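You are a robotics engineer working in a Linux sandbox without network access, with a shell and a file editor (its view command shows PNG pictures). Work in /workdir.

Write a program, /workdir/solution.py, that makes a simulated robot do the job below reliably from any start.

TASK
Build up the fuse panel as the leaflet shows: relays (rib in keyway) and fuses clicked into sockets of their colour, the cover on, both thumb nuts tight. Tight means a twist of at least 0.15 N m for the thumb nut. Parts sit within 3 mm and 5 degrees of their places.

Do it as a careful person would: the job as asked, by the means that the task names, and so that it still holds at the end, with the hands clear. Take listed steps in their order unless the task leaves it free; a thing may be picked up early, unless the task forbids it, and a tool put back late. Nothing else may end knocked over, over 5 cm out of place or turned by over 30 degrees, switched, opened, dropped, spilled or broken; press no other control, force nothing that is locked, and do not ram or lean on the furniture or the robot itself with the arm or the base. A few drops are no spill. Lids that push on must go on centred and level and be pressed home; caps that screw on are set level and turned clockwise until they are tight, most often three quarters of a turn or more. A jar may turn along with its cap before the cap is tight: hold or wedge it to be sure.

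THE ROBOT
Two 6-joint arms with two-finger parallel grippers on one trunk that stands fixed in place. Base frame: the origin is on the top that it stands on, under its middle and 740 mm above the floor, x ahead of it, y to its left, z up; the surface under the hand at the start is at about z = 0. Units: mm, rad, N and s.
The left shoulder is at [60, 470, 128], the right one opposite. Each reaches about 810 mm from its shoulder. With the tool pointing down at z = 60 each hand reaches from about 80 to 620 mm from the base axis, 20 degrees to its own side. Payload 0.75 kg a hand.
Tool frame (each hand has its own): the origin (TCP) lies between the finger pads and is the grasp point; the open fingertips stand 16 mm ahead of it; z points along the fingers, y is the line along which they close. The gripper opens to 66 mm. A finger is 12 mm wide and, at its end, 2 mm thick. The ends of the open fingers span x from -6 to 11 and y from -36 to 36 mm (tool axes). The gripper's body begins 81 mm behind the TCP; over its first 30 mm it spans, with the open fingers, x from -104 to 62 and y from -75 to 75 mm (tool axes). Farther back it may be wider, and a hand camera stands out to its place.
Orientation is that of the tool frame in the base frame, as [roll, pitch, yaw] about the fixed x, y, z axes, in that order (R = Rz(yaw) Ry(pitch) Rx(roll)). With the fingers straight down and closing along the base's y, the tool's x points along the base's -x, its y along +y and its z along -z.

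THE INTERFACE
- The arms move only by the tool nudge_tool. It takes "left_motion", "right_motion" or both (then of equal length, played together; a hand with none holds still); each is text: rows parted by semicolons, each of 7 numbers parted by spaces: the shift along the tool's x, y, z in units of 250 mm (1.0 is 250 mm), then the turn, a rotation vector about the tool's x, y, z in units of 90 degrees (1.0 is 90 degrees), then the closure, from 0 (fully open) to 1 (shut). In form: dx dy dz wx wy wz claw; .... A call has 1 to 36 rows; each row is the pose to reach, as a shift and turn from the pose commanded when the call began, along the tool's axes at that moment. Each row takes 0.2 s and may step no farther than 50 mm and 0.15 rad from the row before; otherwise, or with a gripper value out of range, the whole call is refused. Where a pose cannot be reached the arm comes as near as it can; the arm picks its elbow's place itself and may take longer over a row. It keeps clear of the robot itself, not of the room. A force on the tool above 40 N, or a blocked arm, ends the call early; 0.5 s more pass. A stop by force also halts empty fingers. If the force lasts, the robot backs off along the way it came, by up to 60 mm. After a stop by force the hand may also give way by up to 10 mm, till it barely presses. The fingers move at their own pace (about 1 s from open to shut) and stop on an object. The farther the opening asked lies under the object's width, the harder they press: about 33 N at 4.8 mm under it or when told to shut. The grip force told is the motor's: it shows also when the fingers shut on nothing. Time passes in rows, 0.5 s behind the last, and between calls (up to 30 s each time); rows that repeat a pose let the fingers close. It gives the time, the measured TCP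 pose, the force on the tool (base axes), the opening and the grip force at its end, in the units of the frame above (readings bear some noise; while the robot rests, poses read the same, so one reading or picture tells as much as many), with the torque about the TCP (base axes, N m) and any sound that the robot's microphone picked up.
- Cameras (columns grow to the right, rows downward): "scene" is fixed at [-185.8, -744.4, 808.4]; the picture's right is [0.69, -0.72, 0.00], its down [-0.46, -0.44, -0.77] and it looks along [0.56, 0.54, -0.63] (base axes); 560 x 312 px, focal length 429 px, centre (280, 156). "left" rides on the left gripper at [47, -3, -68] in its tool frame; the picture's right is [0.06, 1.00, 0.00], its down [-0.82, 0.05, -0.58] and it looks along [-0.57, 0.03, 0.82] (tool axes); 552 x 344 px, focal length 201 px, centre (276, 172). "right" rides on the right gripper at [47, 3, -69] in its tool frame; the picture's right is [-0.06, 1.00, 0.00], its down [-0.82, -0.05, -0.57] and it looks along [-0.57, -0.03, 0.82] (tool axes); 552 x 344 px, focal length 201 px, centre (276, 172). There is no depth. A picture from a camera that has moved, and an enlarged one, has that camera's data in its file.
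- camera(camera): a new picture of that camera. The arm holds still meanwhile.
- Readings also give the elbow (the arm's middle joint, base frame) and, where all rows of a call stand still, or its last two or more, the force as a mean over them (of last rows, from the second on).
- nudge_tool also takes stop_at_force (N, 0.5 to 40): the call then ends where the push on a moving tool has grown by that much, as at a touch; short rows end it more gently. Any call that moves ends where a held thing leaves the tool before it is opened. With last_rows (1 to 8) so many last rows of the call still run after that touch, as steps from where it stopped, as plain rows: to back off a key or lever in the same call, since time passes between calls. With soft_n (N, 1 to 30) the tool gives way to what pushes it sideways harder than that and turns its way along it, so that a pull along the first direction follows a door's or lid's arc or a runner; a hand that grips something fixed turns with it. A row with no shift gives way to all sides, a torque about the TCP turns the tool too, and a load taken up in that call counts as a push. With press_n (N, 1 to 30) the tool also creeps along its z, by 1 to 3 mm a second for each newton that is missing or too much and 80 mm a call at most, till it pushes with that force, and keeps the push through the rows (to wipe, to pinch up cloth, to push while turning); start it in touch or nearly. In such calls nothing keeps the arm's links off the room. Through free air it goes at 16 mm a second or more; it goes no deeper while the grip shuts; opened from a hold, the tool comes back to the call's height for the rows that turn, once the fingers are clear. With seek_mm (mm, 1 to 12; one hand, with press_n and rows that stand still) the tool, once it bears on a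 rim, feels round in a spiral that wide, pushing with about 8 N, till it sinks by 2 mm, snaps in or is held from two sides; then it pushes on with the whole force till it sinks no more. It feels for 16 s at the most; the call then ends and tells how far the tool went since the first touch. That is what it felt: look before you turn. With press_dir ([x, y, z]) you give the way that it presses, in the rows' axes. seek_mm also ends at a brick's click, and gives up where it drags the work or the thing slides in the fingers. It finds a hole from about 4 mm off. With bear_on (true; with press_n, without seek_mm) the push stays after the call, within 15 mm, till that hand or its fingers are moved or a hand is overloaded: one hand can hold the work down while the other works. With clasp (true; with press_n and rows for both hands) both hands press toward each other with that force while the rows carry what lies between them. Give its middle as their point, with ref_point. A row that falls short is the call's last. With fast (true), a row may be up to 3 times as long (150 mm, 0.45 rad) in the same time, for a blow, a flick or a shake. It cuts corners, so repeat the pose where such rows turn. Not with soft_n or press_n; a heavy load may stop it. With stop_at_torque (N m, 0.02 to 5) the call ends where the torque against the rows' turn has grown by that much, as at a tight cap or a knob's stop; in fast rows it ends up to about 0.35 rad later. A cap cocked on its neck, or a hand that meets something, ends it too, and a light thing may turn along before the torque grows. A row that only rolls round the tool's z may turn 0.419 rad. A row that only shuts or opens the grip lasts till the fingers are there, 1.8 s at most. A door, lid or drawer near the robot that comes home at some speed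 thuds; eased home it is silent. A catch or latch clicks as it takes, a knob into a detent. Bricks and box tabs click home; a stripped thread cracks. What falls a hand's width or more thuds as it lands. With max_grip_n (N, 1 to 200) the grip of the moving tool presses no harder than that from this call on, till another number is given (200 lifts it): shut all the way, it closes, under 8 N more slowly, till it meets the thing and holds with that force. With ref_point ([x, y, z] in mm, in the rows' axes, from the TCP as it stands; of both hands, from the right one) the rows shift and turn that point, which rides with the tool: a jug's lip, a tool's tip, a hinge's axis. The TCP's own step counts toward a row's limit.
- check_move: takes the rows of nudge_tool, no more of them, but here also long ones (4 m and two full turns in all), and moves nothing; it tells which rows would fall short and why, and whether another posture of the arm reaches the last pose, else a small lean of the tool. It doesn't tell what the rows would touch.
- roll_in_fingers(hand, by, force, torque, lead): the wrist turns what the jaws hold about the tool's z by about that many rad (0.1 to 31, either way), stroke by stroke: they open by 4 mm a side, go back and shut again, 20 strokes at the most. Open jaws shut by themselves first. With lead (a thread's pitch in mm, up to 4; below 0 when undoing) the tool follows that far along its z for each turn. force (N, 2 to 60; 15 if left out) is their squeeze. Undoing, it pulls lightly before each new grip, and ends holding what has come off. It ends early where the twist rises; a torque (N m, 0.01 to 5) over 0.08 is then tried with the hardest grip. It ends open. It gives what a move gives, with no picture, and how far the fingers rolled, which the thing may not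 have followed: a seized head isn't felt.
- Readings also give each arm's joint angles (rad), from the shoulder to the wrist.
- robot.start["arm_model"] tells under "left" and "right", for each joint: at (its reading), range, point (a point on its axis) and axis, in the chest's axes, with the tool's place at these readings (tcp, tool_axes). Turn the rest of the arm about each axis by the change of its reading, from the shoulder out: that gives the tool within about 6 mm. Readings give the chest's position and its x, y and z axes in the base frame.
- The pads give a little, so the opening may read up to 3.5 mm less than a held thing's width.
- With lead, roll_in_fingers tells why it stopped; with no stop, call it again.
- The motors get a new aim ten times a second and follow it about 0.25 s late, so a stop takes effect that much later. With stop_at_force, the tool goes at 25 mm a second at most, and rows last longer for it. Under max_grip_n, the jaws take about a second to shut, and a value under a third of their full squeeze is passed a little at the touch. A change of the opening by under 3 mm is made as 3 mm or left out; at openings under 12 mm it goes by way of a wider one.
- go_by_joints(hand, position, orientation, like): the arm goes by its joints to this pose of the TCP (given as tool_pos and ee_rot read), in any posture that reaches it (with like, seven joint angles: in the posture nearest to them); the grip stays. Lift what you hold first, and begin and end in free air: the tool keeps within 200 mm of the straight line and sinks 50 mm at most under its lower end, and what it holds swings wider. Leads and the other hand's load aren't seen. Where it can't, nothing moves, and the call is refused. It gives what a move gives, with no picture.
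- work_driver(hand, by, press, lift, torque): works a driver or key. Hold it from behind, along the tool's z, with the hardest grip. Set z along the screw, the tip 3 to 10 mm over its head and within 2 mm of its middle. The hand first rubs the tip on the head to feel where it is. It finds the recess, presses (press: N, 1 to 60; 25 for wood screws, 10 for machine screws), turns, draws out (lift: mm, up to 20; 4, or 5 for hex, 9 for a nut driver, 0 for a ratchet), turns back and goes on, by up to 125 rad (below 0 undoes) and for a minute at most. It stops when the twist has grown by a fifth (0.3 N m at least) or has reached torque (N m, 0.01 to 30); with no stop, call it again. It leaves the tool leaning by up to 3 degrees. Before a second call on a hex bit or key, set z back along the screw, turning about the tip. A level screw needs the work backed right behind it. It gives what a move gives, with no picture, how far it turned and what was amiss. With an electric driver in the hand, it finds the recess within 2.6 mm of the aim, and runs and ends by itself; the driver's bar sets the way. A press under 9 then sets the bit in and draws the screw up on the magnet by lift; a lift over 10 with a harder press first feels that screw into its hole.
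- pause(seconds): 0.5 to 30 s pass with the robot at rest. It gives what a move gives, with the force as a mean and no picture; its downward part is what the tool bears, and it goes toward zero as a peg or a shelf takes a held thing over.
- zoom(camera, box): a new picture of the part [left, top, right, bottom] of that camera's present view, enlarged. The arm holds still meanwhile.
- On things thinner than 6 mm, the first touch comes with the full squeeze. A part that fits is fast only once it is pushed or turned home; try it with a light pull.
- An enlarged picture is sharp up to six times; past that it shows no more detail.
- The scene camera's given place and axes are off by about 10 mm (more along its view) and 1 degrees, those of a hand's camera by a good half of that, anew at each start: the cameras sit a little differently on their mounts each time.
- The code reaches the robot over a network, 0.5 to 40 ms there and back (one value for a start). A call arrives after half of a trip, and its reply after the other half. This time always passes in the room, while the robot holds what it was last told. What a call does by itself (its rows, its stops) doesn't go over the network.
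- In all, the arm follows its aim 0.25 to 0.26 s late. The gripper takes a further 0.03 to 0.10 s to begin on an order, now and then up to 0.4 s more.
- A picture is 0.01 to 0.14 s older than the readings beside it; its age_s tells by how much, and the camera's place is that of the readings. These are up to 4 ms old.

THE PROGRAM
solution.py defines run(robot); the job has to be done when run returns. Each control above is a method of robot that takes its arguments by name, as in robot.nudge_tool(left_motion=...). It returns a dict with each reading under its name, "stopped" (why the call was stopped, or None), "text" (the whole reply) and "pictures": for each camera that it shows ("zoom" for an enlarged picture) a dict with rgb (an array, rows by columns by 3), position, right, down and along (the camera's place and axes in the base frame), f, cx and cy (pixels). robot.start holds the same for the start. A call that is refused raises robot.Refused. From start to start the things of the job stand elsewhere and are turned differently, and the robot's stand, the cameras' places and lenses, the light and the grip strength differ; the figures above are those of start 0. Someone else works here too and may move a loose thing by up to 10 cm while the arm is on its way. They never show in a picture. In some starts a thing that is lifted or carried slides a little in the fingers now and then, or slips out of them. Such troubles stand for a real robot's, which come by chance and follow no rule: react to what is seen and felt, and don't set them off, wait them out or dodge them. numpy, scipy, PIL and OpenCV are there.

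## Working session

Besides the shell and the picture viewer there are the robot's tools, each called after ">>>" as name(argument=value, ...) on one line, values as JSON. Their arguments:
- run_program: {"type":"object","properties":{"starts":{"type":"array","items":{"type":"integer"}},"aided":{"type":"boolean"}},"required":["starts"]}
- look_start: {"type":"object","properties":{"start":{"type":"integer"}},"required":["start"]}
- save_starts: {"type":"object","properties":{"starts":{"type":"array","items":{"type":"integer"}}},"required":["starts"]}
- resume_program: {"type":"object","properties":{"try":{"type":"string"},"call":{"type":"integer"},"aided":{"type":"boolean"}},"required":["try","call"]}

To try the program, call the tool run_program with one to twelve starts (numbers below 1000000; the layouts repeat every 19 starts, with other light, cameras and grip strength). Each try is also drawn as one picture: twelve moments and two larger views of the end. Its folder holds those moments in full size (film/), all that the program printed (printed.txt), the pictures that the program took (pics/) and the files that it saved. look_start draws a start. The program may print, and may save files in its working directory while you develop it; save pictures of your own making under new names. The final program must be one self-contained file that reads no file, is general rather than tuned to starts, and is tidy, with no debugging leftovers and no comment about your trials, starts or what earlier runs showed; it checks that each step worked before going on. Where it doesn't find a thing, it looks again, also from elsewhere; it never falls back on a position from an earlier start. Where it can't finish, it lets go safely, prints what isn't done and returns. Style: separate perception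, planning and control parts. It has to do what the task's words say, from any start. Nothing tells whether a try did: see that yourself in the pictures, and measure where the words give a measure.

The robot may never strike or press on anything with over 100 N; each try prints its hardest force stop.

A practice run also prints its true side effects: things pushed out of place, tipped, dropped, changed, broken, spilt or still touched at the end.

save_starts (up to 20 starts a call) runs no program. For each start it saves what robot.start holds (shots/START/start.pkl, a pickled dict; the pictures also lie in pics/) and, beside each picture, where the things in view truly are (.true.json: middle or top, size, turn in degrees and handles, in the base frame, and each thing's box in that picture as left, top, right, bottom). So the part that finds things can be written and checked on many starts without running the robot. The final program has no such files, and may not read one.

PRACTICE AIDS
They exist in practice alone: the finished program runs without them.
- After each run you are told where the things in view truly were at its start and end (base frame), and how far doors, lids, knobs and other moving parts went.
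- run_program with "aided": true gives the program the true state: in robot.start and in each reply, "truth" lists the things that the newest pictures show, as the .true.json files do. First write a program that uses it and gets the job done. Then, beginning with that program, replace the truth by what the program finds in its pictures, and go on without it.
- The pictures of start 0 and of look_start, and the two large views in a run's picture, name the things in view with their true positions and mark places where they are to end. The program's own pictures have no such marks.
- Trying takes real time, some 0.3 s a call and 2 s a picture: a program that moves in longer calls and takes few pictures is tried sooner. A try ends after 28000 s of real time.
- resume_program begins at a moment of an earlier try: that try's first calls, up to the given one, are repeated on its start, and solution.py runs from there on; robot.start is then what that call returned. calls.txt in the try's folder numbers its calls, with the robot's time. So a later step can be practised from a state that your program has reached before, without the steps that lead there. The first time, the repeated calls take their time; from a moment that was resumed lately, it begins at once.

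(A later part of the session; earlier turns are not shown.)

```bash
cd /workdir; cat src/5_scene.py src/6_planning.py src/7_moves.py
```

```text
# ---- what is where

COLOURS = {"red": [FUSE], "orange": [FUSE], "yellow": [FUSE], "green": [FUSE], "blue": [FUSE, RELAY],
           "purple": [RELAY], "white": [RELAY], "dark": [NUT]}


class Scene:
    """The panel, its sockets, the loose things, and what only stands in the way."""

    def __init__(self):
        self.panel, self.table = None, None
        self.steps = leaflet_steps()
        self.places = [place for step in self.steps for place in step]
        self.things, self.fixtures, self.clutter = [], [], []
        self.failed_tools = []

    def fitted(self):
        return [Thing(place.kind, place.colour, place.seats(self.panel)[0]) for place in self.places if place.filled]

    def panel_boxes(self):
        boxes = [box.at(self.panel) for box in PANEL_BOXES]
        return boxes + [box for thing in self.fitted() for box in thing.boxes()[:2 if thing.kind is COVER else 1]]

    def boxes(self, without=()):
        """All obstacles. Until the table is surveyed, the arms keep high and do not reach far beyond the panel."""
        if self.table is None:
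            far = 400 if self.panel is None else self.panel[0, 3] + 180
            return robot_boxes() + [Box((far, -800, 0), (800, 300, 300)), Box((0, -700, 0), (700, 700, 60))]
        things = [box for thing in self.things + self.fixtures if thing not in without for box in thing.boxes()]
        return robot_boxes() + self.panel_boxes() + self.clutter + things

    def survey(self, views):
        """Take stock from views that cover the table."""
        chart = Chart(views)
        self.table, self.fixtures, self.things = chart.table(), [], []
        for kind, span in ((LEAFLET, 46), (RACKS[0], 90), (RACKS[1], 90)):
            fixture = chart.search(kind, deg(np.arange(-span, span, 2)))
            if fixture.score > 0.9:
                fixture.pose = fit_footprint(views, fixture)
                self.fixtures.append(fixture)
                chart.explain(fixture.hulls(5)[0])
        self.update(views)
        for box in self.boxes():
            chart.explain(box.corners(25 + box.corners()[:, 2].max() / 3))
        self.clutter = chart.clutter(self.table)

    def of_kind(self, kind):
        return [thing for thing in self.things if thing.kind is kind]

    def on_panel(self, thing):
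        return thing.place[2] > PANEL_HEIGHT and self.panel_boxes()[0].beside(thing.place) < 4

    def neighbours(self, thing):
        """The small things near a thing, nearest first."""
        near = [other for other in self.things if other is not thing and other.kind is not COVER]
        return sorted((other for other in near if norm(other.place - thing.place) < 80), key=lambda other: norm(other.place - thing.place))

    def distrust(self, tool):
        """A cost for tool poses that are like those with which something failed."""
        return sum(2.0 for failed in self.failed_tools if all(np.less(gap(failed, tool), (25, 0.3))))

    def count_as_loose(self, socket):
        """Take the part in a socket for one that still has to be put in."""
        part = Thing(socket.kind, socket.colour, shifted(socket.seats(self.panel)[0], socket.started / 2 * Z))
        part.checked, socket.filled = True, False
        self.things.append(part)

    def missing(self, things):
        """How many of each sort of thing the rest of the job needs beyond the given ones."""
        needed = [(place.colour, place.kind) for place in self.places if not place.filled]
        return collections.Counter(needed) - collections.Counter((thing.colour, thing.kind) for thing in things)

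    def find_cover(self, views):
        """The cover in a list, if its handle shows with room for the rest of it."""
        others = Obstacles(robot_boxes() + self.panel_boxes() + [box for thing in self.fixtures for box in thing.boxes()])
        covers = [cover for cover in find_things(views, "dark", [COVER], self.table)
                  if others.clearance(cover.boxes()[1].skin(20)) > -12
                  and cv2.pointPolygonTest(self.table, cover.place[:2], True) > 60]
        return sorted(covers, key=lambda cover: -cover.score)[:1]

    def distractions(self, colour):
        """Convex solids that could pass for a loose thing of that colour, or that hide the table."""
        hulls = [box.corners(4) for box in robot_boxes() + [WIRES.at(self.panel)]]
        hulls += [socket.label_box(self.panel).corners(3) for socket in SOCKETS if socket.colour == colour]
        hulls += [thing.hulls(3)[0] for thing in self.fitted()]
        for thing in self.fixtures + self.of_kind(COVER):
            if thing.kind is LEAFLET or colour in ("white", "dark"):
                hulls += thing.hulls(6 if thing.kind is LEAFLET else 3)
        return hulls + [box.corners(4) for box in self.panel_boxes() if colour == "dark"]

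    def update(self, views, close=False):
        """Replace what was known of the things that the views should show by what they do show.

        Glare can look like a part, so a faint find, or one on the panel, counts only if its like is missing.
        """
        racks = [fixture for fixture in self.fixtures if fixture.kind is not LEAFLET]
        for rack in racks if close else ():
            rack.pose = fit_footprint(views, rack)
        if self.missing(self.things)["dark", COVER]:
            self.things += self.find_cover([view.without(self.distractions("dark")) for view in views])
        supports = [rack.boxes()[0] for rack in racks] + self.panel_boxes()[:1]
        found, kept = [], self.of_kind(COVER)
        for colour, kinds in COLOURS.items():
            hulls = self.distractions(colour)
            hulls += [corners for thing in found if colour in ("white", "dark") for corners in thing.hulls(3)]
            cleared = [view.without(hulls) for view in views]
            found += find_things(cleared, colour, kinds, self.table, supports)
            for thing in self.things:
                if thing.colour == colour and thing.kind in kinds:
                    replaced = any(other.colour == colour and norm(other.place - thing.place) < 22 for other in found)
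                    if not replaced and all(view.shows(thing.place) < 0.8 for view in cleared):
                        kept.append(thing)
        for thing in found:
            thing.checked = close and max(view.shows(thing.place, 30) for view in views) > 0.9
        self.things = []
        for thing in sorted(found + kept, key=lambda thing: self.on_panel(thing) / 4 - thing.score):
            if self.missing(self.things)[thing.colour, thing.kind] or thing.score > 0.6 and not self.on_panel(thing):
                self.things.append(thing)


# ======================================================================================
# Planning
# ======================================================================================

class Obstacles:
    """Boxes that the arms have to keep clear of."""

    def __init__(self, boxes):
        self.boxes = list(boxes)
        self.turns = np.array([box.pose[:3, :3] for box in self.boxes], np.float32)
        self.centres = np.array([box.pose[:3, 3] for box in self.boxes], np.float32)
        self.halves = np.array([box.half for box in self.boxes], np.float32)
        self.extents = np.einsum("bij,bj->bi", abs(self.turns), self.halves)

    def clearance(self, points, radii=0.0, limit=30.0):
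        """The least distance from the balls to a box, at most limit; negative if they overlap."""
        reach = np.max(radii) + limit
        near = ((self.centres + self.extents > points.min(0) - reach)
                & (self.centres - self.extents < points.max(0) + reach)).all(1)
        if not near.any():
            return limit
        local = (points.astype(np.float32) - self.centres[near, None]) @ self.turns[near]
        beyond = abs(local) - self.halves[near, None]
        distance = norm(np.maximum(beyond, 0)) + np.minimum(beyond.max(2), 0)
        return min(float((distance - radii).min()), limit)


def arm_balls(chain, q):
    """Balls that cover the forearm and the wrist."""
    points = chain.links(q)[0]
    return points[2] + np.linspace(0, 1, 8)[:, None] * (points[3] - points[2]), 45.0


def room(chain, q, obstacles, hand, limit=30.0):
    """Clearance of the hand (points and radii) and the forearm from the obstacles and the table."""
    points, radii = apply(chain.tool(q), hand[0]), hand[1]
    return min(obstacles.clearance(points, radii, limit), float((points[:, 2] - radii).min()) + 1.0,
               obstacles.clearance(*arm_balls(chain, q), limit))


def route(chain, start, goal, obstacles, hand):
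    """Joint angles to pass through from start to goal, or None. Tight ends may stay as tight as they are."""
    ends = [(chain.tool(q)[:3, 3], room(chain, q, obstacles, hand) - 2) for q in (start, goal)]
    chance = np.random.default_rng(0)

    def free(a, b, wanted):
        count = int(np.sum(abs(b - a) * [650, 650, 500, 220, 220, 110]) / 25) + 1
        for k in sorted(range(1, count + 1), key=lambda k: -(k & -k)):
            q = a + (b - a) * k / count
            at = chain.tool(q)[:3, 3]
            needed = min(wanted, *(tight + 0.1 * max(norm(at - end) - 20, 0) for end, tight in ends))
            if room(chain, q, obstacles, hand) < needed:
                return False
        return True

    def raised(q, height, stray):
        lifted = chain.joints(shifted(chain.tool(q), height * np.r_[stray * chance.uniform(-1, 1, 2), 1]))
        if chain.slack(lifted) > 0 and abs(lifted - q).max() < 1:
            return lifted
        bend = np.array([0, -1, stray * chance.uniform(0, 1), 0, 0, 0])
        return np.clip(q + bend * height / 450, chain.LOW, chain.HIGH)

    def paths():
        yield [goal]
        for height, stray in zip((50, 110, 190, 280) * 8, [0] * 4 + [0.8] * 28):
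            yield [raised(start, height, stray), raised(goal, height, stray), goal]
        for height in (30, 80, 160) * 25:
            a, b = raised(start, height, 0.8), raised(goal, height, 0.8)
            c, d = a + chance.uniform(0, 0.5) * (b - a), b + chance.uniform(0, 0.5) * (a - b)
            c[1:3] = d[1:3] = chance.uniform(-0.8, 0.1), chance.uniform(0.9, 1.9)
            yield [a, c, d, b, goal]

    for wanted in (22, 10, 4):
        for path in paths():
            if all(free(a, b, wanted) for a, b in zip([start] + path, path)):
                return path
    return None


def looking_at(arm, point, distance, heading, lean=0.0, aside=0.0):
    """The tool's pose that shows a point in the clear part of the picture, above the fingertips.

    With lean and aside zero the camera sees the point from straight above; heading turns the
    hand about the vertical.
    """
    R = rot(Z, heading) @ DOWN @ rot(X, aside) @ rot(Y, lean + deg(10))
    sight = np.array([-np.sin(deg(10)), 0, np.cos(deg(10))])
    return frame(R, np.asarray(point, float) - R @ (arm.mount[:3, 3] + distance * sight))


def viewpoints(arm, point, distances, headings):
    """Reachable joint angles for a look at a point, those that look straightest down and are nearest first."""
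    found, now = [], arm.q
    leans = deg([0, -15, 15, -30, 30, -45])
    for (rank, distance), heading, lean, aside in itertools.product(enumerate(distances), headings, leans, leans[:5]):
        q = arm.chain.joints(looking_at(arm, point, distance, heading, lean, aside))
        if arm.chain.slack(q) > 0.05:
            found.append((np.hypot(lean, aside) + 0.2 * rank + 0.04 * abs(q - now).sum(), q))
    return [q for _, q in sorted(found, key=lambda one: one[0])]


def arm_boxes(chain, q):
    """Boxes around an arm that stands still."""
    points, _, tool = chain.links(q)
    boxes = [Box((-110, -78, -230), (68, 78, 18), tool)]
    for a, b in ((points[0], points[2]), (points[2], points[3])):
        along = (b - a) / norm(b - a)
        across = rot(Z, q[0]) @ Y
        pose = frame(np.column_stack([np.cross(across, along), across, along]), a)
        boxes.append(Box((-60, -50, -40), (60, 50, norm(b - a) + 40), pose))
    return boxes


def calibration_postures(arm, panel, obstacles, count=11):
    """Views of the panel's labels in postures that differ as much as possible."""
    chance, hand, found = np.random.default_rng(1), hand_points(66), []
    for _ in range(500):
        target = apply(panel, [-20, arm.sign * chance.uniform(-10, 50), 0])
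        pose = looking_at(arm, target, chance.uniform(170, 300), chance.uniform(-np.pi, np.pi),
                          deg(chance.uniform(-35, 28)), deg(chance.uniform(-22, 22)))
        q = arm.chain.joints(pose)
        if arm.chain.slack(q) > 0.05 and room(arm.chain, q, obstacles, hand) >= 30:
            found.append((q * [2, 2, 2, 1, 1.5, 0.6], q))
    chosen = found[:1]
    while 0 < len(chosen) < min(count, len(found)):
        chosen.append(max(found, key=lambda one: min(norm(one[0] - other[0]) for other in chosen)))
    return [q for _, q in sorted(chosen, key=lambda one: one[0][5])]


# ---- how to take a part and where to bring it

HOVER = 42.0
TIP = np.array([3.1, 0.0, 16.0])


class Hold:
    """A way to hold a thing, in its frame: the fingers close along `axis`, point along `approach` and end at `tip`."""

    def __init__(self, kind, axis, approach, tip, cost):
        along = kind.visible @ axis
        self.axis, self.width, self.cost = axis, np.ptp(along), cost
        R = np.column_stack([np.cross(axis, approach), axis, approach])
        self.tool = frame(R, tip + axis * (along.min() + along.max()) / 2 - R @ TIP)


def fitting_holds(kind):
    """Holds from the part's top, with which it can go into a socket. The slanted ones also reach a lying part."""
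    holds = []
    for axis, angle in itertools.product((X, -X, Y, -Y), deg([0, 15, -15, 28, -28, 35, -35, 41, -41, 47, -47])):
        approach, side = rot(axis, angle) @ -Z, np.cross(Z, axis)
        deepest = abs(side) @ kind.size / 2 - 1.3 - 5.1 * np.cos(angle)
        sideways = min(2.5 * abs(np.sin(angle)), deepest if abs(angle) > 0.3 else 0)
        holds.append(Hold(kind, axis, approach, side * np.sign(approach @ side) * sideways + 2.6 * Z, 0.0))
    return holds


FITTING_HOLDS = {kind: fitting_holds(kind) for kind in (FUSE, RELAY)}
FITTING_HOLDS[COVER] = [Hold(COVER, axis, rot(axis, lean) @ -Z, -5 * Z, 2 * abs(lean))
                        for axis in (X, -X) for lean in deg([0, 12, -12, 25, -25, 38, -38])]
FITTING_HOLDS[NUT] = [Hold(NUT, axis, -Z, np.cross(Z, axis) * TIP[0] - 4.5 * Z, 0.0)
                      for axis in (rot(Z, turn) @ X for turn in deg(np.arange(0, 360, 15)))]


def carrying_holds(thing):
    """Holds from above on a thing as it lies."""
    axes = np.vstack([np.eye(3), -np.eye(3)])
    down = axes[np.argmin(axes @ thing.pose[2, :3])]
    half = abs(down) @ thing.kind.size / 2
    holds = []
    for axis, lean in itertools.product(axes[abs(axes @ down) < 0.5], deg([0, 20, -20, 38, -38, 52, -52])):
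        approach, across = rot(axis, lean) @ down, np.cross(axis, down)
        deep = min(half - 1.3 - 5.1 * abs(np.sin(lean)), 5)
        depths = [(deep, 0)] + ([(9 - half, 0.5)] if half > 10 and not axis[2] else [])
        for (depth, cost), shift in itertools.product(depths, (0, 6, -6)):
            tip = depth * down + (shift + 3 * np.sin(lean)) * across
            holds.append(Hold(thing.kind, axis, approach, tip, cost + abs(shift) / 15 + abs(lean) / 3 + abs(axis[2]) * 1.2))
    return holds


def lowest_tip(R):
    """The point of the shut fingertips that touches first when the tool comes down turned by R."""
    return TIP - np.clip(R[2] * 8, -1, 1) * [5.1, 2, 0]


def from_above(tool):
    return tool[2, 2] < -0.5 and abs(tool[2, 1]) < 0.35


def access(arm, tool, obstacles, widths, ease):
    """The widest of the openings with which the hand can come down to a pose, and a cost for tightness; or None.

    ease is how far the joints have to stay from their limits.
    """
    low = arm.chain.joints(tool)
    if arm.chain.slack(low) < ease:
        return None
    high = arm.chain.joints(shifted(tool, HOVER * Z))
    slack = min(arm.chain.slack(low), arm.chain.slack(high))
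    if slack < ease or abs(high - low).max() > 0.5:
        return None
    for width in widths:
        hand = hand_points(width)
        if room(arm.chain, low, obstacles, hand, 8.0) > 0 and room(arm.chain, high, obstacles, hand, 8.0) > 3:
            clear = obstacles.clearance(apply(tool, hand[0]), hand[1], 8.0)
            return width, 1 / (0.5 + clear) + 0.04 / (0.04 + slack) + (widths[0] - width) / 8
    return None


def touches(point, obstacles, ease):
    """Ways to set the shut fingertips on a point, as cost, arm and tool pose; upright ones cost least."""
    found = []
    for heading, lean, aside in itertools.product(deg(np.arange(0, 360, 30)), deg([0, 12, -12, 27, -27, 45]), deg([0, 12, -12, 27, -27])):
        R = rot(Z, heading) @ DOWN @ rot(X, aside) @ rot(Y, lean)
        tool = frame(R, point - R @ lowest_tip(R))
        for arm in obstacles:
            if free := access(arm, tool, obstacles[arm], [0], ease):
                found.append((free[1] + 3 * np.hypot(lean, aside), arm, tool))
    return sorted(found, key=lambda one: one[0])


class Move:
    """Take a thing with an arm and a hold, and bring it to a pose: a seat in `place`, or else a spot on the table."""

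    def __init__(self, thing, arm, hold, opening, cost):
        self.thing, self.arm, self.hold, self.opening, self.cost = thing, arm, hold, opening, cost
        self.goal = self.place = None

    def to(self, goal, place, cost):
        move = copy.copy(self)
        move.goal, move.place, move.cost = goal, place, self.cost + cost
        return move


def cheapest(moves):
    return min(moves, key=lambda move: move.cost, default=None)


class MovePlanner:
    """Plans the moves of one thing. obstacles holds, for each arm, everything but that thing."""

    def __init__(self, thing, obstacles, scene):
        self.thing, self.obstacles, self.scene = thing, obstacles, scene

    def take(self, pose, arm, hold, ease=0.2):
        """The start of a move for the thing at a pose on the table, or None."""
        tool = pose @ hold.tool
        found = from_above(tool) and access(arm, tool, self.obstacles[arm], hold.width + np.array([14, 9, 5]), ease)
        if not found:
            return None
        return Move(self.thing, arm, hold, found[0], found[1] + hold.cost + max(0, tool[2, 2] + 0.65) * 8)

    def takes(self, holds):
        """The ways to take the thing where it lies, best first; those like a failed one come last."""
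        moves = [move for arm in self.obstacles for hold in holds if (move := self.take(self.thing.pose, arm, hold, 0.0))]
        for move in moves:
            move.cost += self.scene.distrust(self.thing.pose @ move.hold.tool)
        return sorted(moves, key=lambda move: move.cost)

    def best_seat(self, arm, hold, places):
        """Seat, place and cost for the part in that hold, or None."""
        seats = []
        for place in places:
            for seat in place.seats(self.scene.panel):
                found = access(arm, shifted(seat, place.started * Z) @ hold.tool, self.obstacles[arm], [hold.width + 3], 0.1)
                if found:
                    seats.append((seat, place, found[1] + 1 + hold.tool[2, 2]))
        return min(seats, key=lambda one: one[2], default=None)

    def straight_in(self, places):
        """The best move that ends in one of the places, or None."""
        return cheapest(take.to(*seat) for take in self.takes(FITTING_HOLDS[self.thing.kind])
                        if (seat := self.best_seat(take.arm, take.hold, places)))

    @functools.cache
    def free_spots(self, count):
        """Free patches of the table with their costs; roomy patches near the panel are best."""
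        obstacles = next(iter(self.obstacles.values()))
        grid = [np.array([x, y, 10.0]) for x in range(90, 500, 20) for y in range(-400, 460, 20)]
        rated = [(norm(spot - self.scene.panel[:3, 3]) / 12 - clear, spot) for spot in grid
                 if (clear := obstacles.clearance(spot[None], 0, 65)) > 34 and norm(spot - self.thing.place) > 30]
        spots = []
        for cost, spot in sorted(rated, key=lambda one: one[0]):
            if len(spots) < count and all(norm(spot - other) > 50 for _, other in spots):
                spots.append((cost / 30 + 1.5, spot))
        return spots

    def resting_poses(self, count):
        rests = [(R, height) for R, height, odds in self.thing.kind.rests if odds == 1]
        rests += [(rot(Y, -np.pi / 2), 4.5)] if self.thing.kind is FUSE else []
        return [(cost, frame(rot(Z, yaw) @ R, [spot[0], spot[1], height]))
                for cost, spot in self.free_spots(count) for R, height in rests for yaw in deg(np.arange(0, 360, 30))]

    def lay_down(self, poses, takes=None):
        """The best move that ends at one of the poses (cost, pose), or None."""
        moves, poses = [], sorted(poses, key=lambda one: one[0])
        for take in takes or self.takes(carrying_holds(self.thing))[:24]:
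            for cost, pose in poses:
                if moves and take.cost + cost > cheapest(moves).cost:
                    break
                if put := self.take(pose, take.arm, take.hold):
                    moves.append(take.to(pose, None, cost + put.cost - take.hold.cost))
        return cheapest(moves)

    def to_stage(self, places):
        """The best move to a spot from which the part can go straight into one of the places, or None."""
        seats = {(arm, hold): seat[2] for arm in self.obstacles for hold in FITTING_HOLDS[self.thing.kind]
                 if (seat := self.best_seat(arm, hold, places))}
        stages = []
        for cost, pose in self.resting_poses(24):
            onward = [take.cost + seats[option] for option in seats if (take := self.take(pose, *option))]
            if onward:
                stages.append((cost + min(onward) - 0.1 * len(onward), pose))
        return self.lay_down(stages)

    def into_the_open(self):
        """The best move to a free spot, if possible one within reach of both arms; or None."""
        return self.lay_down([(cost + abs(pose[1, 3]) / 150, pose) for cost, pose in self.resting_poses(24)[::2]])

    def best_move(self, places):
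        """The next move toward one of the places, or None; an awkward way straight in gives way to an easy detour."""
        direct = self.straight_in(places)
        if direct and direct.cost < 3:
            return direct
        detour = self.to_stage(places)
        if direct and not (detour and detour.cost + 1 < direct.cost):
            return direct
        return detour or self.into_the_open()

    def drag(self):
        """How to slide the thing, with shut fingertips on its top, to where it can be taken: arm, tool pose, shift."""
        place, obstacles = self.thing.place, next(iter(self.obstacles.values()))
        top = np.r_[place[:2], self.thing.top]
        tight = min(obstacles.clearance(place[None]), 14) - 1
        shifts = []
        for length, turn in itertools.product((20, 40, 65, 95), deg(np.arange(0, 360, 15))):
            shift = rot(Z, turn) @ X * length
            if obstacles.clearance(place + np.linspace(0, 1, 12)[:, None] * shift) > tight:
                shifts.append((length / 6 - obstacles.clearance((place + shift)[None], 0, 45), shift))
        ways = touches(top, self.obstacles, 0.03)[:60]
        for _, shift in sorted(shifts, key=lambda one: one[0]):
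            for _, arm, tool in ways:
                if all(access(arm, shifted(tool, share * shift), self.obstacles[arm], [0], 0.03) for share in (1, 0.75, 0.5, 0.25)):
                    return arm, tool, shift
        return None


def free_place(arm, obstacles, scene):
    """A pose on a free patch of the table at which the arm can let go of its load."""
    load = arm.load
    held = (arm.pose @ load.pose)[:3, :3]
    rests = [(rot(Z, turn) @ R @ rot(Z, spin), height) for R, height, _ in load.kind.rests
             for turn in deg(np.arange(0, 360, 30)) for spin in (0, np.pi) if spin == 0 or load.kind is FUSE]
    rests.sort(key=lambda rest: rest[1] / 10 + gap(frame(rest[0]), frame(held))[1] / 3)
    planner = MovePlanner(Thing(load.kind, load.colour, arm.pose @ load.pose), {arm: obstacles}, scene)
    for R, height in rests:
        for _, spot in planner.free_spots(16):
            pose = frame(R, [spot[0], spot[1], height])
            tool = pose @ inv(load.pose)
            if from_above(shifted(tool, Z)) and access(arm, shifted(tool, 2 * Z), obstacles, [arm.width + 12], 0.1):
                return pose
    raise Trouble(f"there is no place for the {load}")
```

```bash
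cd /workdir; grep -v -E "settle|press [0-9]" runs/035_start53/log.txt | cut -c1-240 | awk '$1>=1472' | head -80; ls runs/035_start53 | head -20; cat pv.py; cat hooks.py
```

```text
1472   labels 211 0.93 [-0.  -0.   0.5] [-0.  -0.   0.2]
1479   push_in True [0.7 0.1 5.4] [ 0.2  0.7 -0.1] z0 58.2
1481   FITTED green fuse in row 3, place 1 from the right False
1481 == advance sim 2090 wall 1588
1482    shut 0.0
1496   click False right lean 0.0 off [ 0.7  1.  -2.8]
1497   TROUBLE the green fuse in row 3, place 1 from the right did not click
1498 == advance sim 2111 wall 1601
1499    shut 0.0
1510    heard snap nudge_tool
1511   click True right lean 0.0 off [-0.4 -0.  -6.8]
1512 == advance sim 2126 wall 1611
1517   update 0.9s ['blf 0.95 [180 -89   5]', 'dat 0.70 [ 133 -150   10]'] missing []
1517 == advance sim 2132 wall 1616
1517  take blue fuse [180. -89.   5.] left cost 2.0 open 48 tilt 20 -> [410.  40.   4.]
1523   hover 0.96 dz 1.0 [-1.   1.3  0.6] [-0.2 -0.   0. ]
1526    shut 32.9
1527   width 33.9
1534 == advance sim 2165 wall 1640
1534  take blue fuse [410.  40.   4.] left cost 0.9 open 43 tilt 43 -> blue fuse in row 3, place 5 from the right
1539   hover 0.88 dz -0.0 [0.  0.5 2.3] [ 1.2  0.  -0. ]
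1545    shut 27.9
1546   width 27.9
1554   hand 0.68 [ 2.5  0.3 -1.9] [ 0.  -3.1  0. ]
1555   labels 97 0.86 [0.1 0.1 0.2] [-0.  0.  0.]
1565   push_in True [-0.6 -1.   4.8] [-0.1  0.5 -0.2] z0 63.2
1567   FITTED blue fuse in row 3, place 5 from the right False
1567 == advance sim 2206 wall 1668
1568    shut 0.0
1576    heard snap nudge_tool
1577   click True left lean 0.0 off [-0.8  1.7 -5.7]
1578 == advance sim 2221 wall 1678
1583   update 2.3s ['whr 0.68 [270 113  14]'] missing ['yellow fuse']
1588   update 2.0s ['whr 0.76 [255 107  14]', 'whr 0.65 [283 118  14]', 'whr 0.63 [207 117  14]', 'whr 0.62 [177 170  14]'] missing ['yellow fuse']
1593   update 3.8s ['whr 0.68 [282 129  14]', 'whr 0.63 [174 117  14]'] missing ['yellow fuse']
1598   update 3.4s ['dat 0.54 [ 133 -150   10]'] missing ['yellow fuse']
1598 == advance sim 2249 wall 1704
1660   update 11.9s ['dat 0.66 [ 364 -217   10]', 'dac 0.64 [ 467 -452   47]', 'dat 0.57 [ 135 -151   10]'] missing ['yellow fuse']
1660 == advance sim 2312 wall 1758
1724   update 7.6s ['dat 0.77 [ 134 -150   10]', 'dat 0.76 [ 364 -217   10]', 'dac 0.61 [ 466 -453   47]'] missing ['yellow fuse']
1724 == advance sim 2393 wall 1818
1788   update 12.7s ['dat 0.64 [ 365 -217   10]', 'dac 0.60 [ 467 -452   47]', 'dat 0.52 [ 135 -151   10]'] missing ['yellow fuse']
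1788 == advance sim 2464 wall 1873
1852   update 9.9s ['dat 0.76 [ 134 -151   10]', 'dat 0.76 [ 364 -217   10]', 'dac 0.58 [ 465 -454   47]'] missing ['yellow fuse']
1852 == advance sim 2547 wall 1927
1916   update 15.2s ['dac 0.65 [ 466 -452   47]', 'dat 0.61 [ 364 -218   10]', 'dat 0.55 [ 134 -151   10]'] missing ['yellow fuse']
1916 == advance sim 2627 wall 1991
1980   update 8.3s ['dat 0.70 [ 365 -217   10]', 'dac 0.60 [ 467 -451   47]', 'dat 0.58 [ 135 -151   10]'] missing ['yellow fuse']
1980 == park sim 2707 wall 2051
calls.txt
d0166_update.jpg
d0170_hover.jpg
d0190_hover.jpg
d0206_hand.jpg
d0207_sight.jpg
d0233_update.jpg
d0238_hover.jpg
d0259_hover.jpg
d0275_hand.jpg
d0276_sight.jpg
d0304_update.jpg
d0308_hover.jpg
d0331_hover.jpg
d0343_hand.jpg
d0344_sight.jpg
d0378_update.jpg
d0382_hover.jpg
d0399_hover.jpg
d0415_hand.jpg
"""pv.py COLS RUN:START:CALL:tag ... -> tmp/g.png with the last overlay of that tag at or before the call"""
import sys,glob,cv2,re,numpy as np
cols=int(sys.argv[1]); ims=[]; W=1500//cols
for a in sys.argv[2:]:
    r,s,n,tags=a.split(':')
    for tag in tags.split(','):
        fs=[f for f in sorted(glob.glob(f'runs/{int(r):03d}_start{s}/d*_{tag}*.jpg')) if int(re.search(r'/d(\d+)',f)[1])<=int(n)]
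        im=cv2.imread(fs[-1]); im=cv2.resize(im,(W,int(W*344/552)),interpolation=cv2.INTER_AREA)
        cv2.putText(im,f's{s} '+fs[-1].split('/d')[-1][:-4],(4,im.shape[0]-6),0,.45,(255,255,0),1); ims.append(im)
while len(ims)%cols: ims.append(ims[0]*0)
cv2.imwrite('tmp/g.png',np.vstack([np.hstack(ims[i:i+cols]) for i in range(0,len(ims),cols)]))
from h import *
def install():
    @wrap(Job,'attempt')
    def _(f,job,step,*a):
        save(job,f'state{R[0].n:04d}.pkl',R[0].n); log(f'== {step.__name__} sim {R[0].t:.0f} wall {time.time()-T0:.0f}')
        return f(job,step,*a)
    @wrap(Trouble,'__init__')
    def _(f,s,*a): log('  TROUBLE',*a); return f(s,*a)
    @wrap(Scene,'update')
    def _(f,sc,views,close=False):
        t=time.time(); keep(f'upd{R[0].n:04d}',([small(v) for v in views],sc,close)) if len(views)<3 else 0
        f(sc,views,close)
        if len(views)<3:
            for v in views: snap(v,sc.things+sc.fixtures,'update')
        seen=[t for t in sc.things if max(v.shows(t.place) for v in views)>.5]
        log(f'  update {time.time()-t:.1f}s',[f'{t.colour[:2]}{t.kind.name[0]} {t.score:.2f} {t.place.round().astype(int)}' for t in seen],'missing',[f'{c} {k.name}' for c,k in sc.missing(sc.things)])
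    @wrap(fp,'find_again')
    def _(f,view,thing,*a):
        r=f(view,thing,*a); snap(view,[r or thing],f'hover {r.score:.2f}' if r else 'hover NONE'); log(f'  hover {r.score:.2f} dz {r.place[2]-thing.place[2]:.1f} '+rel(inv(thing.pose)@r.pose) if r else '  hover NONE'); keep(f'hov{R[0].n:04d}',(small(view),thing)); return r
    @wrap(HandFit,'__init__')
    def _(f,fit,views,thing):
        f(fit,views,thing); g,s,grip=fit.pose,fit.share,thing.pose; snap(views[-1],[Thing(thing.kind,'',views[-1].tool@g)],f'hand {s:.2f}'); log(f'  hand {s:.2f}',rel(inv(grip)@g))
        keep(f'hand{R[0].n:04d}',([small(v) for v in views],thing,grip))
    @wrap(fp,'fit_labels')
    def _(f,views,guess,reaches,*a):
        r=f(views,guess,reaches,*a)
        if len(reaches)==4: snap(views[0],[],f'sight {r.matched}',r.pose); log(f'  labels {r.matched} {r.share:.2f}',rel(inv(guess)@r.pose))
        return r
    @wrap(Job,'take')
    def _(f,job,m):
        T=m.thing.pose@m.hold.tool
        log(f' take {m.thing} {m.thing.place.round()} {m.arm.side} cost {m.cost:.1f} open {m.opening:.0f} tilt {np.degrees(np.arccos(-T[2,2])):.0f} ->',m.place or (m.goal[:3,3].round() if m.goal is not None else None))
        f(job,m); log('  width',m.arm.width)
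    @wrap(Arm,'grip')
    def _(f,arm,w):
        f(arm,w)
        if w==0: log('   shut',arm.width)
    @wrap(Arm,'settle')
    def _(f,arm,goal,*a):
        n=R[0].n; r=f(arm,goal,*a); log(f'   settle x{R[0].n-n} {(arm.pose[:3,3]-goal[:3,3]).round(1)} F {arm.force}'); return r
    @wrap(Arm,'press')
    def _(f,arm,at,force,*a):
        r=f(arm,at,force,*a); log(f'   press {norm(force):.0f} z {at[2,3]:.1f} moved {(arm.pose[:3,3]-at[:3,3]).round(1)} F {arm.force} w {arm.width}'); return r
    for name in('push_in','lower_onto_studs','start_thread'):
        @wrap(Fitting,name)
        def _(f,s,name=name):
            r=f(s); log(' ',name,r,rel(inv(s.seat)@s.arm.pose@s.grip),'z0',s.at(0)[2,3].round(1)); return r
    for name in('insert','put_cover_on','screw_on'):
        @wrap(Job,name)
        def _(f,job,m):
            f(job,m); log('  FITTED',m.place,m.place.fast)
    @wrap(Arm,'click')
    def _(f,arm,top):
        r=f(arm,top); log('  click',arm.clicked,arm.side,'lean',np.degrees(np.arccos(-arm.pose[2,2])).round(),'off',(arm.pose-top)[:3,3].round(1)); return r
    @wrap(Arm,'screw')
    def _(f,arm):
        r=f(arm); log('  screw',r,arm.reading.get('fingers rolled'),arm.pose[:3,3].round(1),arm.width,arm.q[5].round(2)); return r
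    @wrap(Arm,'roll')
    def _(f,arm,*a):
        r=f(arm,*a); log('   roll',a[0],arm.pose[:3,3].round(1),'q5',arm.q[5].round(3),'lag',(arm.aim-arm.read_joints())[5].round(3),arm.reading[arm.side+'_ft_torque'],arm.width); return r
    @wrap(Arm,'withstands')
    def _(f,arm,t):
        n=R[0].n; q=arm.q[5]; r=f(arm,t); log('  withstands',r,R[0].n-n,'turned',(arm.q[5]-q).round(3),'lag',(arm.aim-arm.read_joints())[5].round(3),arm.reading[arm.side+'_ft_torque'],arm.width); return r
    @wrap(Job,'slide')
    def _(f,job,t,arm,tool,shift):
        log(' slide',t,t.place.round(),arm.side,shift.round(),'tilt',np.degrees(np.arccos(-tool[2,2])).round()); f(job,t,arm,tool,shift)
    @wrap(Job,'put_away')
    def _(f,job,arm): log(' put away',arm.load); f(job,arm)
    @wrap(Arm,'send')
    def _(f,arm,aims,**k):
        r=f(arm,aims,**k); SENDS.append((R[0].n,arm.side,arm.aim.copy(),arm.read_joints(),arm.force,np.array(arm.reading[arm.side+'_ft_torque']),arm.offsets.copy())); return r
    @wrap(Arm,'seek')
    def _(f,arm,*a):
        p=arm.pose; f(arm,*a); log('   seek moved',(arm.pose-p)[:3,3].round(1))
```

```bash
cd /workdir; python3 pv.py 3 35:53:568:update 35:53:572:hover 35:53:585:hand 35:53:604:hand 35:53:625:hand 35:53:757:update 35:53:879:hover 35:53:898:hand 35:53:1583:update; ls runs/035_start53/ | grep -v '^d\|^state\|^hov\|^hand\|^upd'; ls runs/035_start53/film
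```

```text
calls.txt
film
film.png
log.txt
pics
printed.txt
sends.pkl
solution.py
00_0s.png
01_54s.png
02_134s.png
03_247s.png
04_377s.png
05_711s.png
06_879s.png
07_1211s.png
08_1492s.png
09_1839s.png
10_2510s.png
11_2723s.png
```

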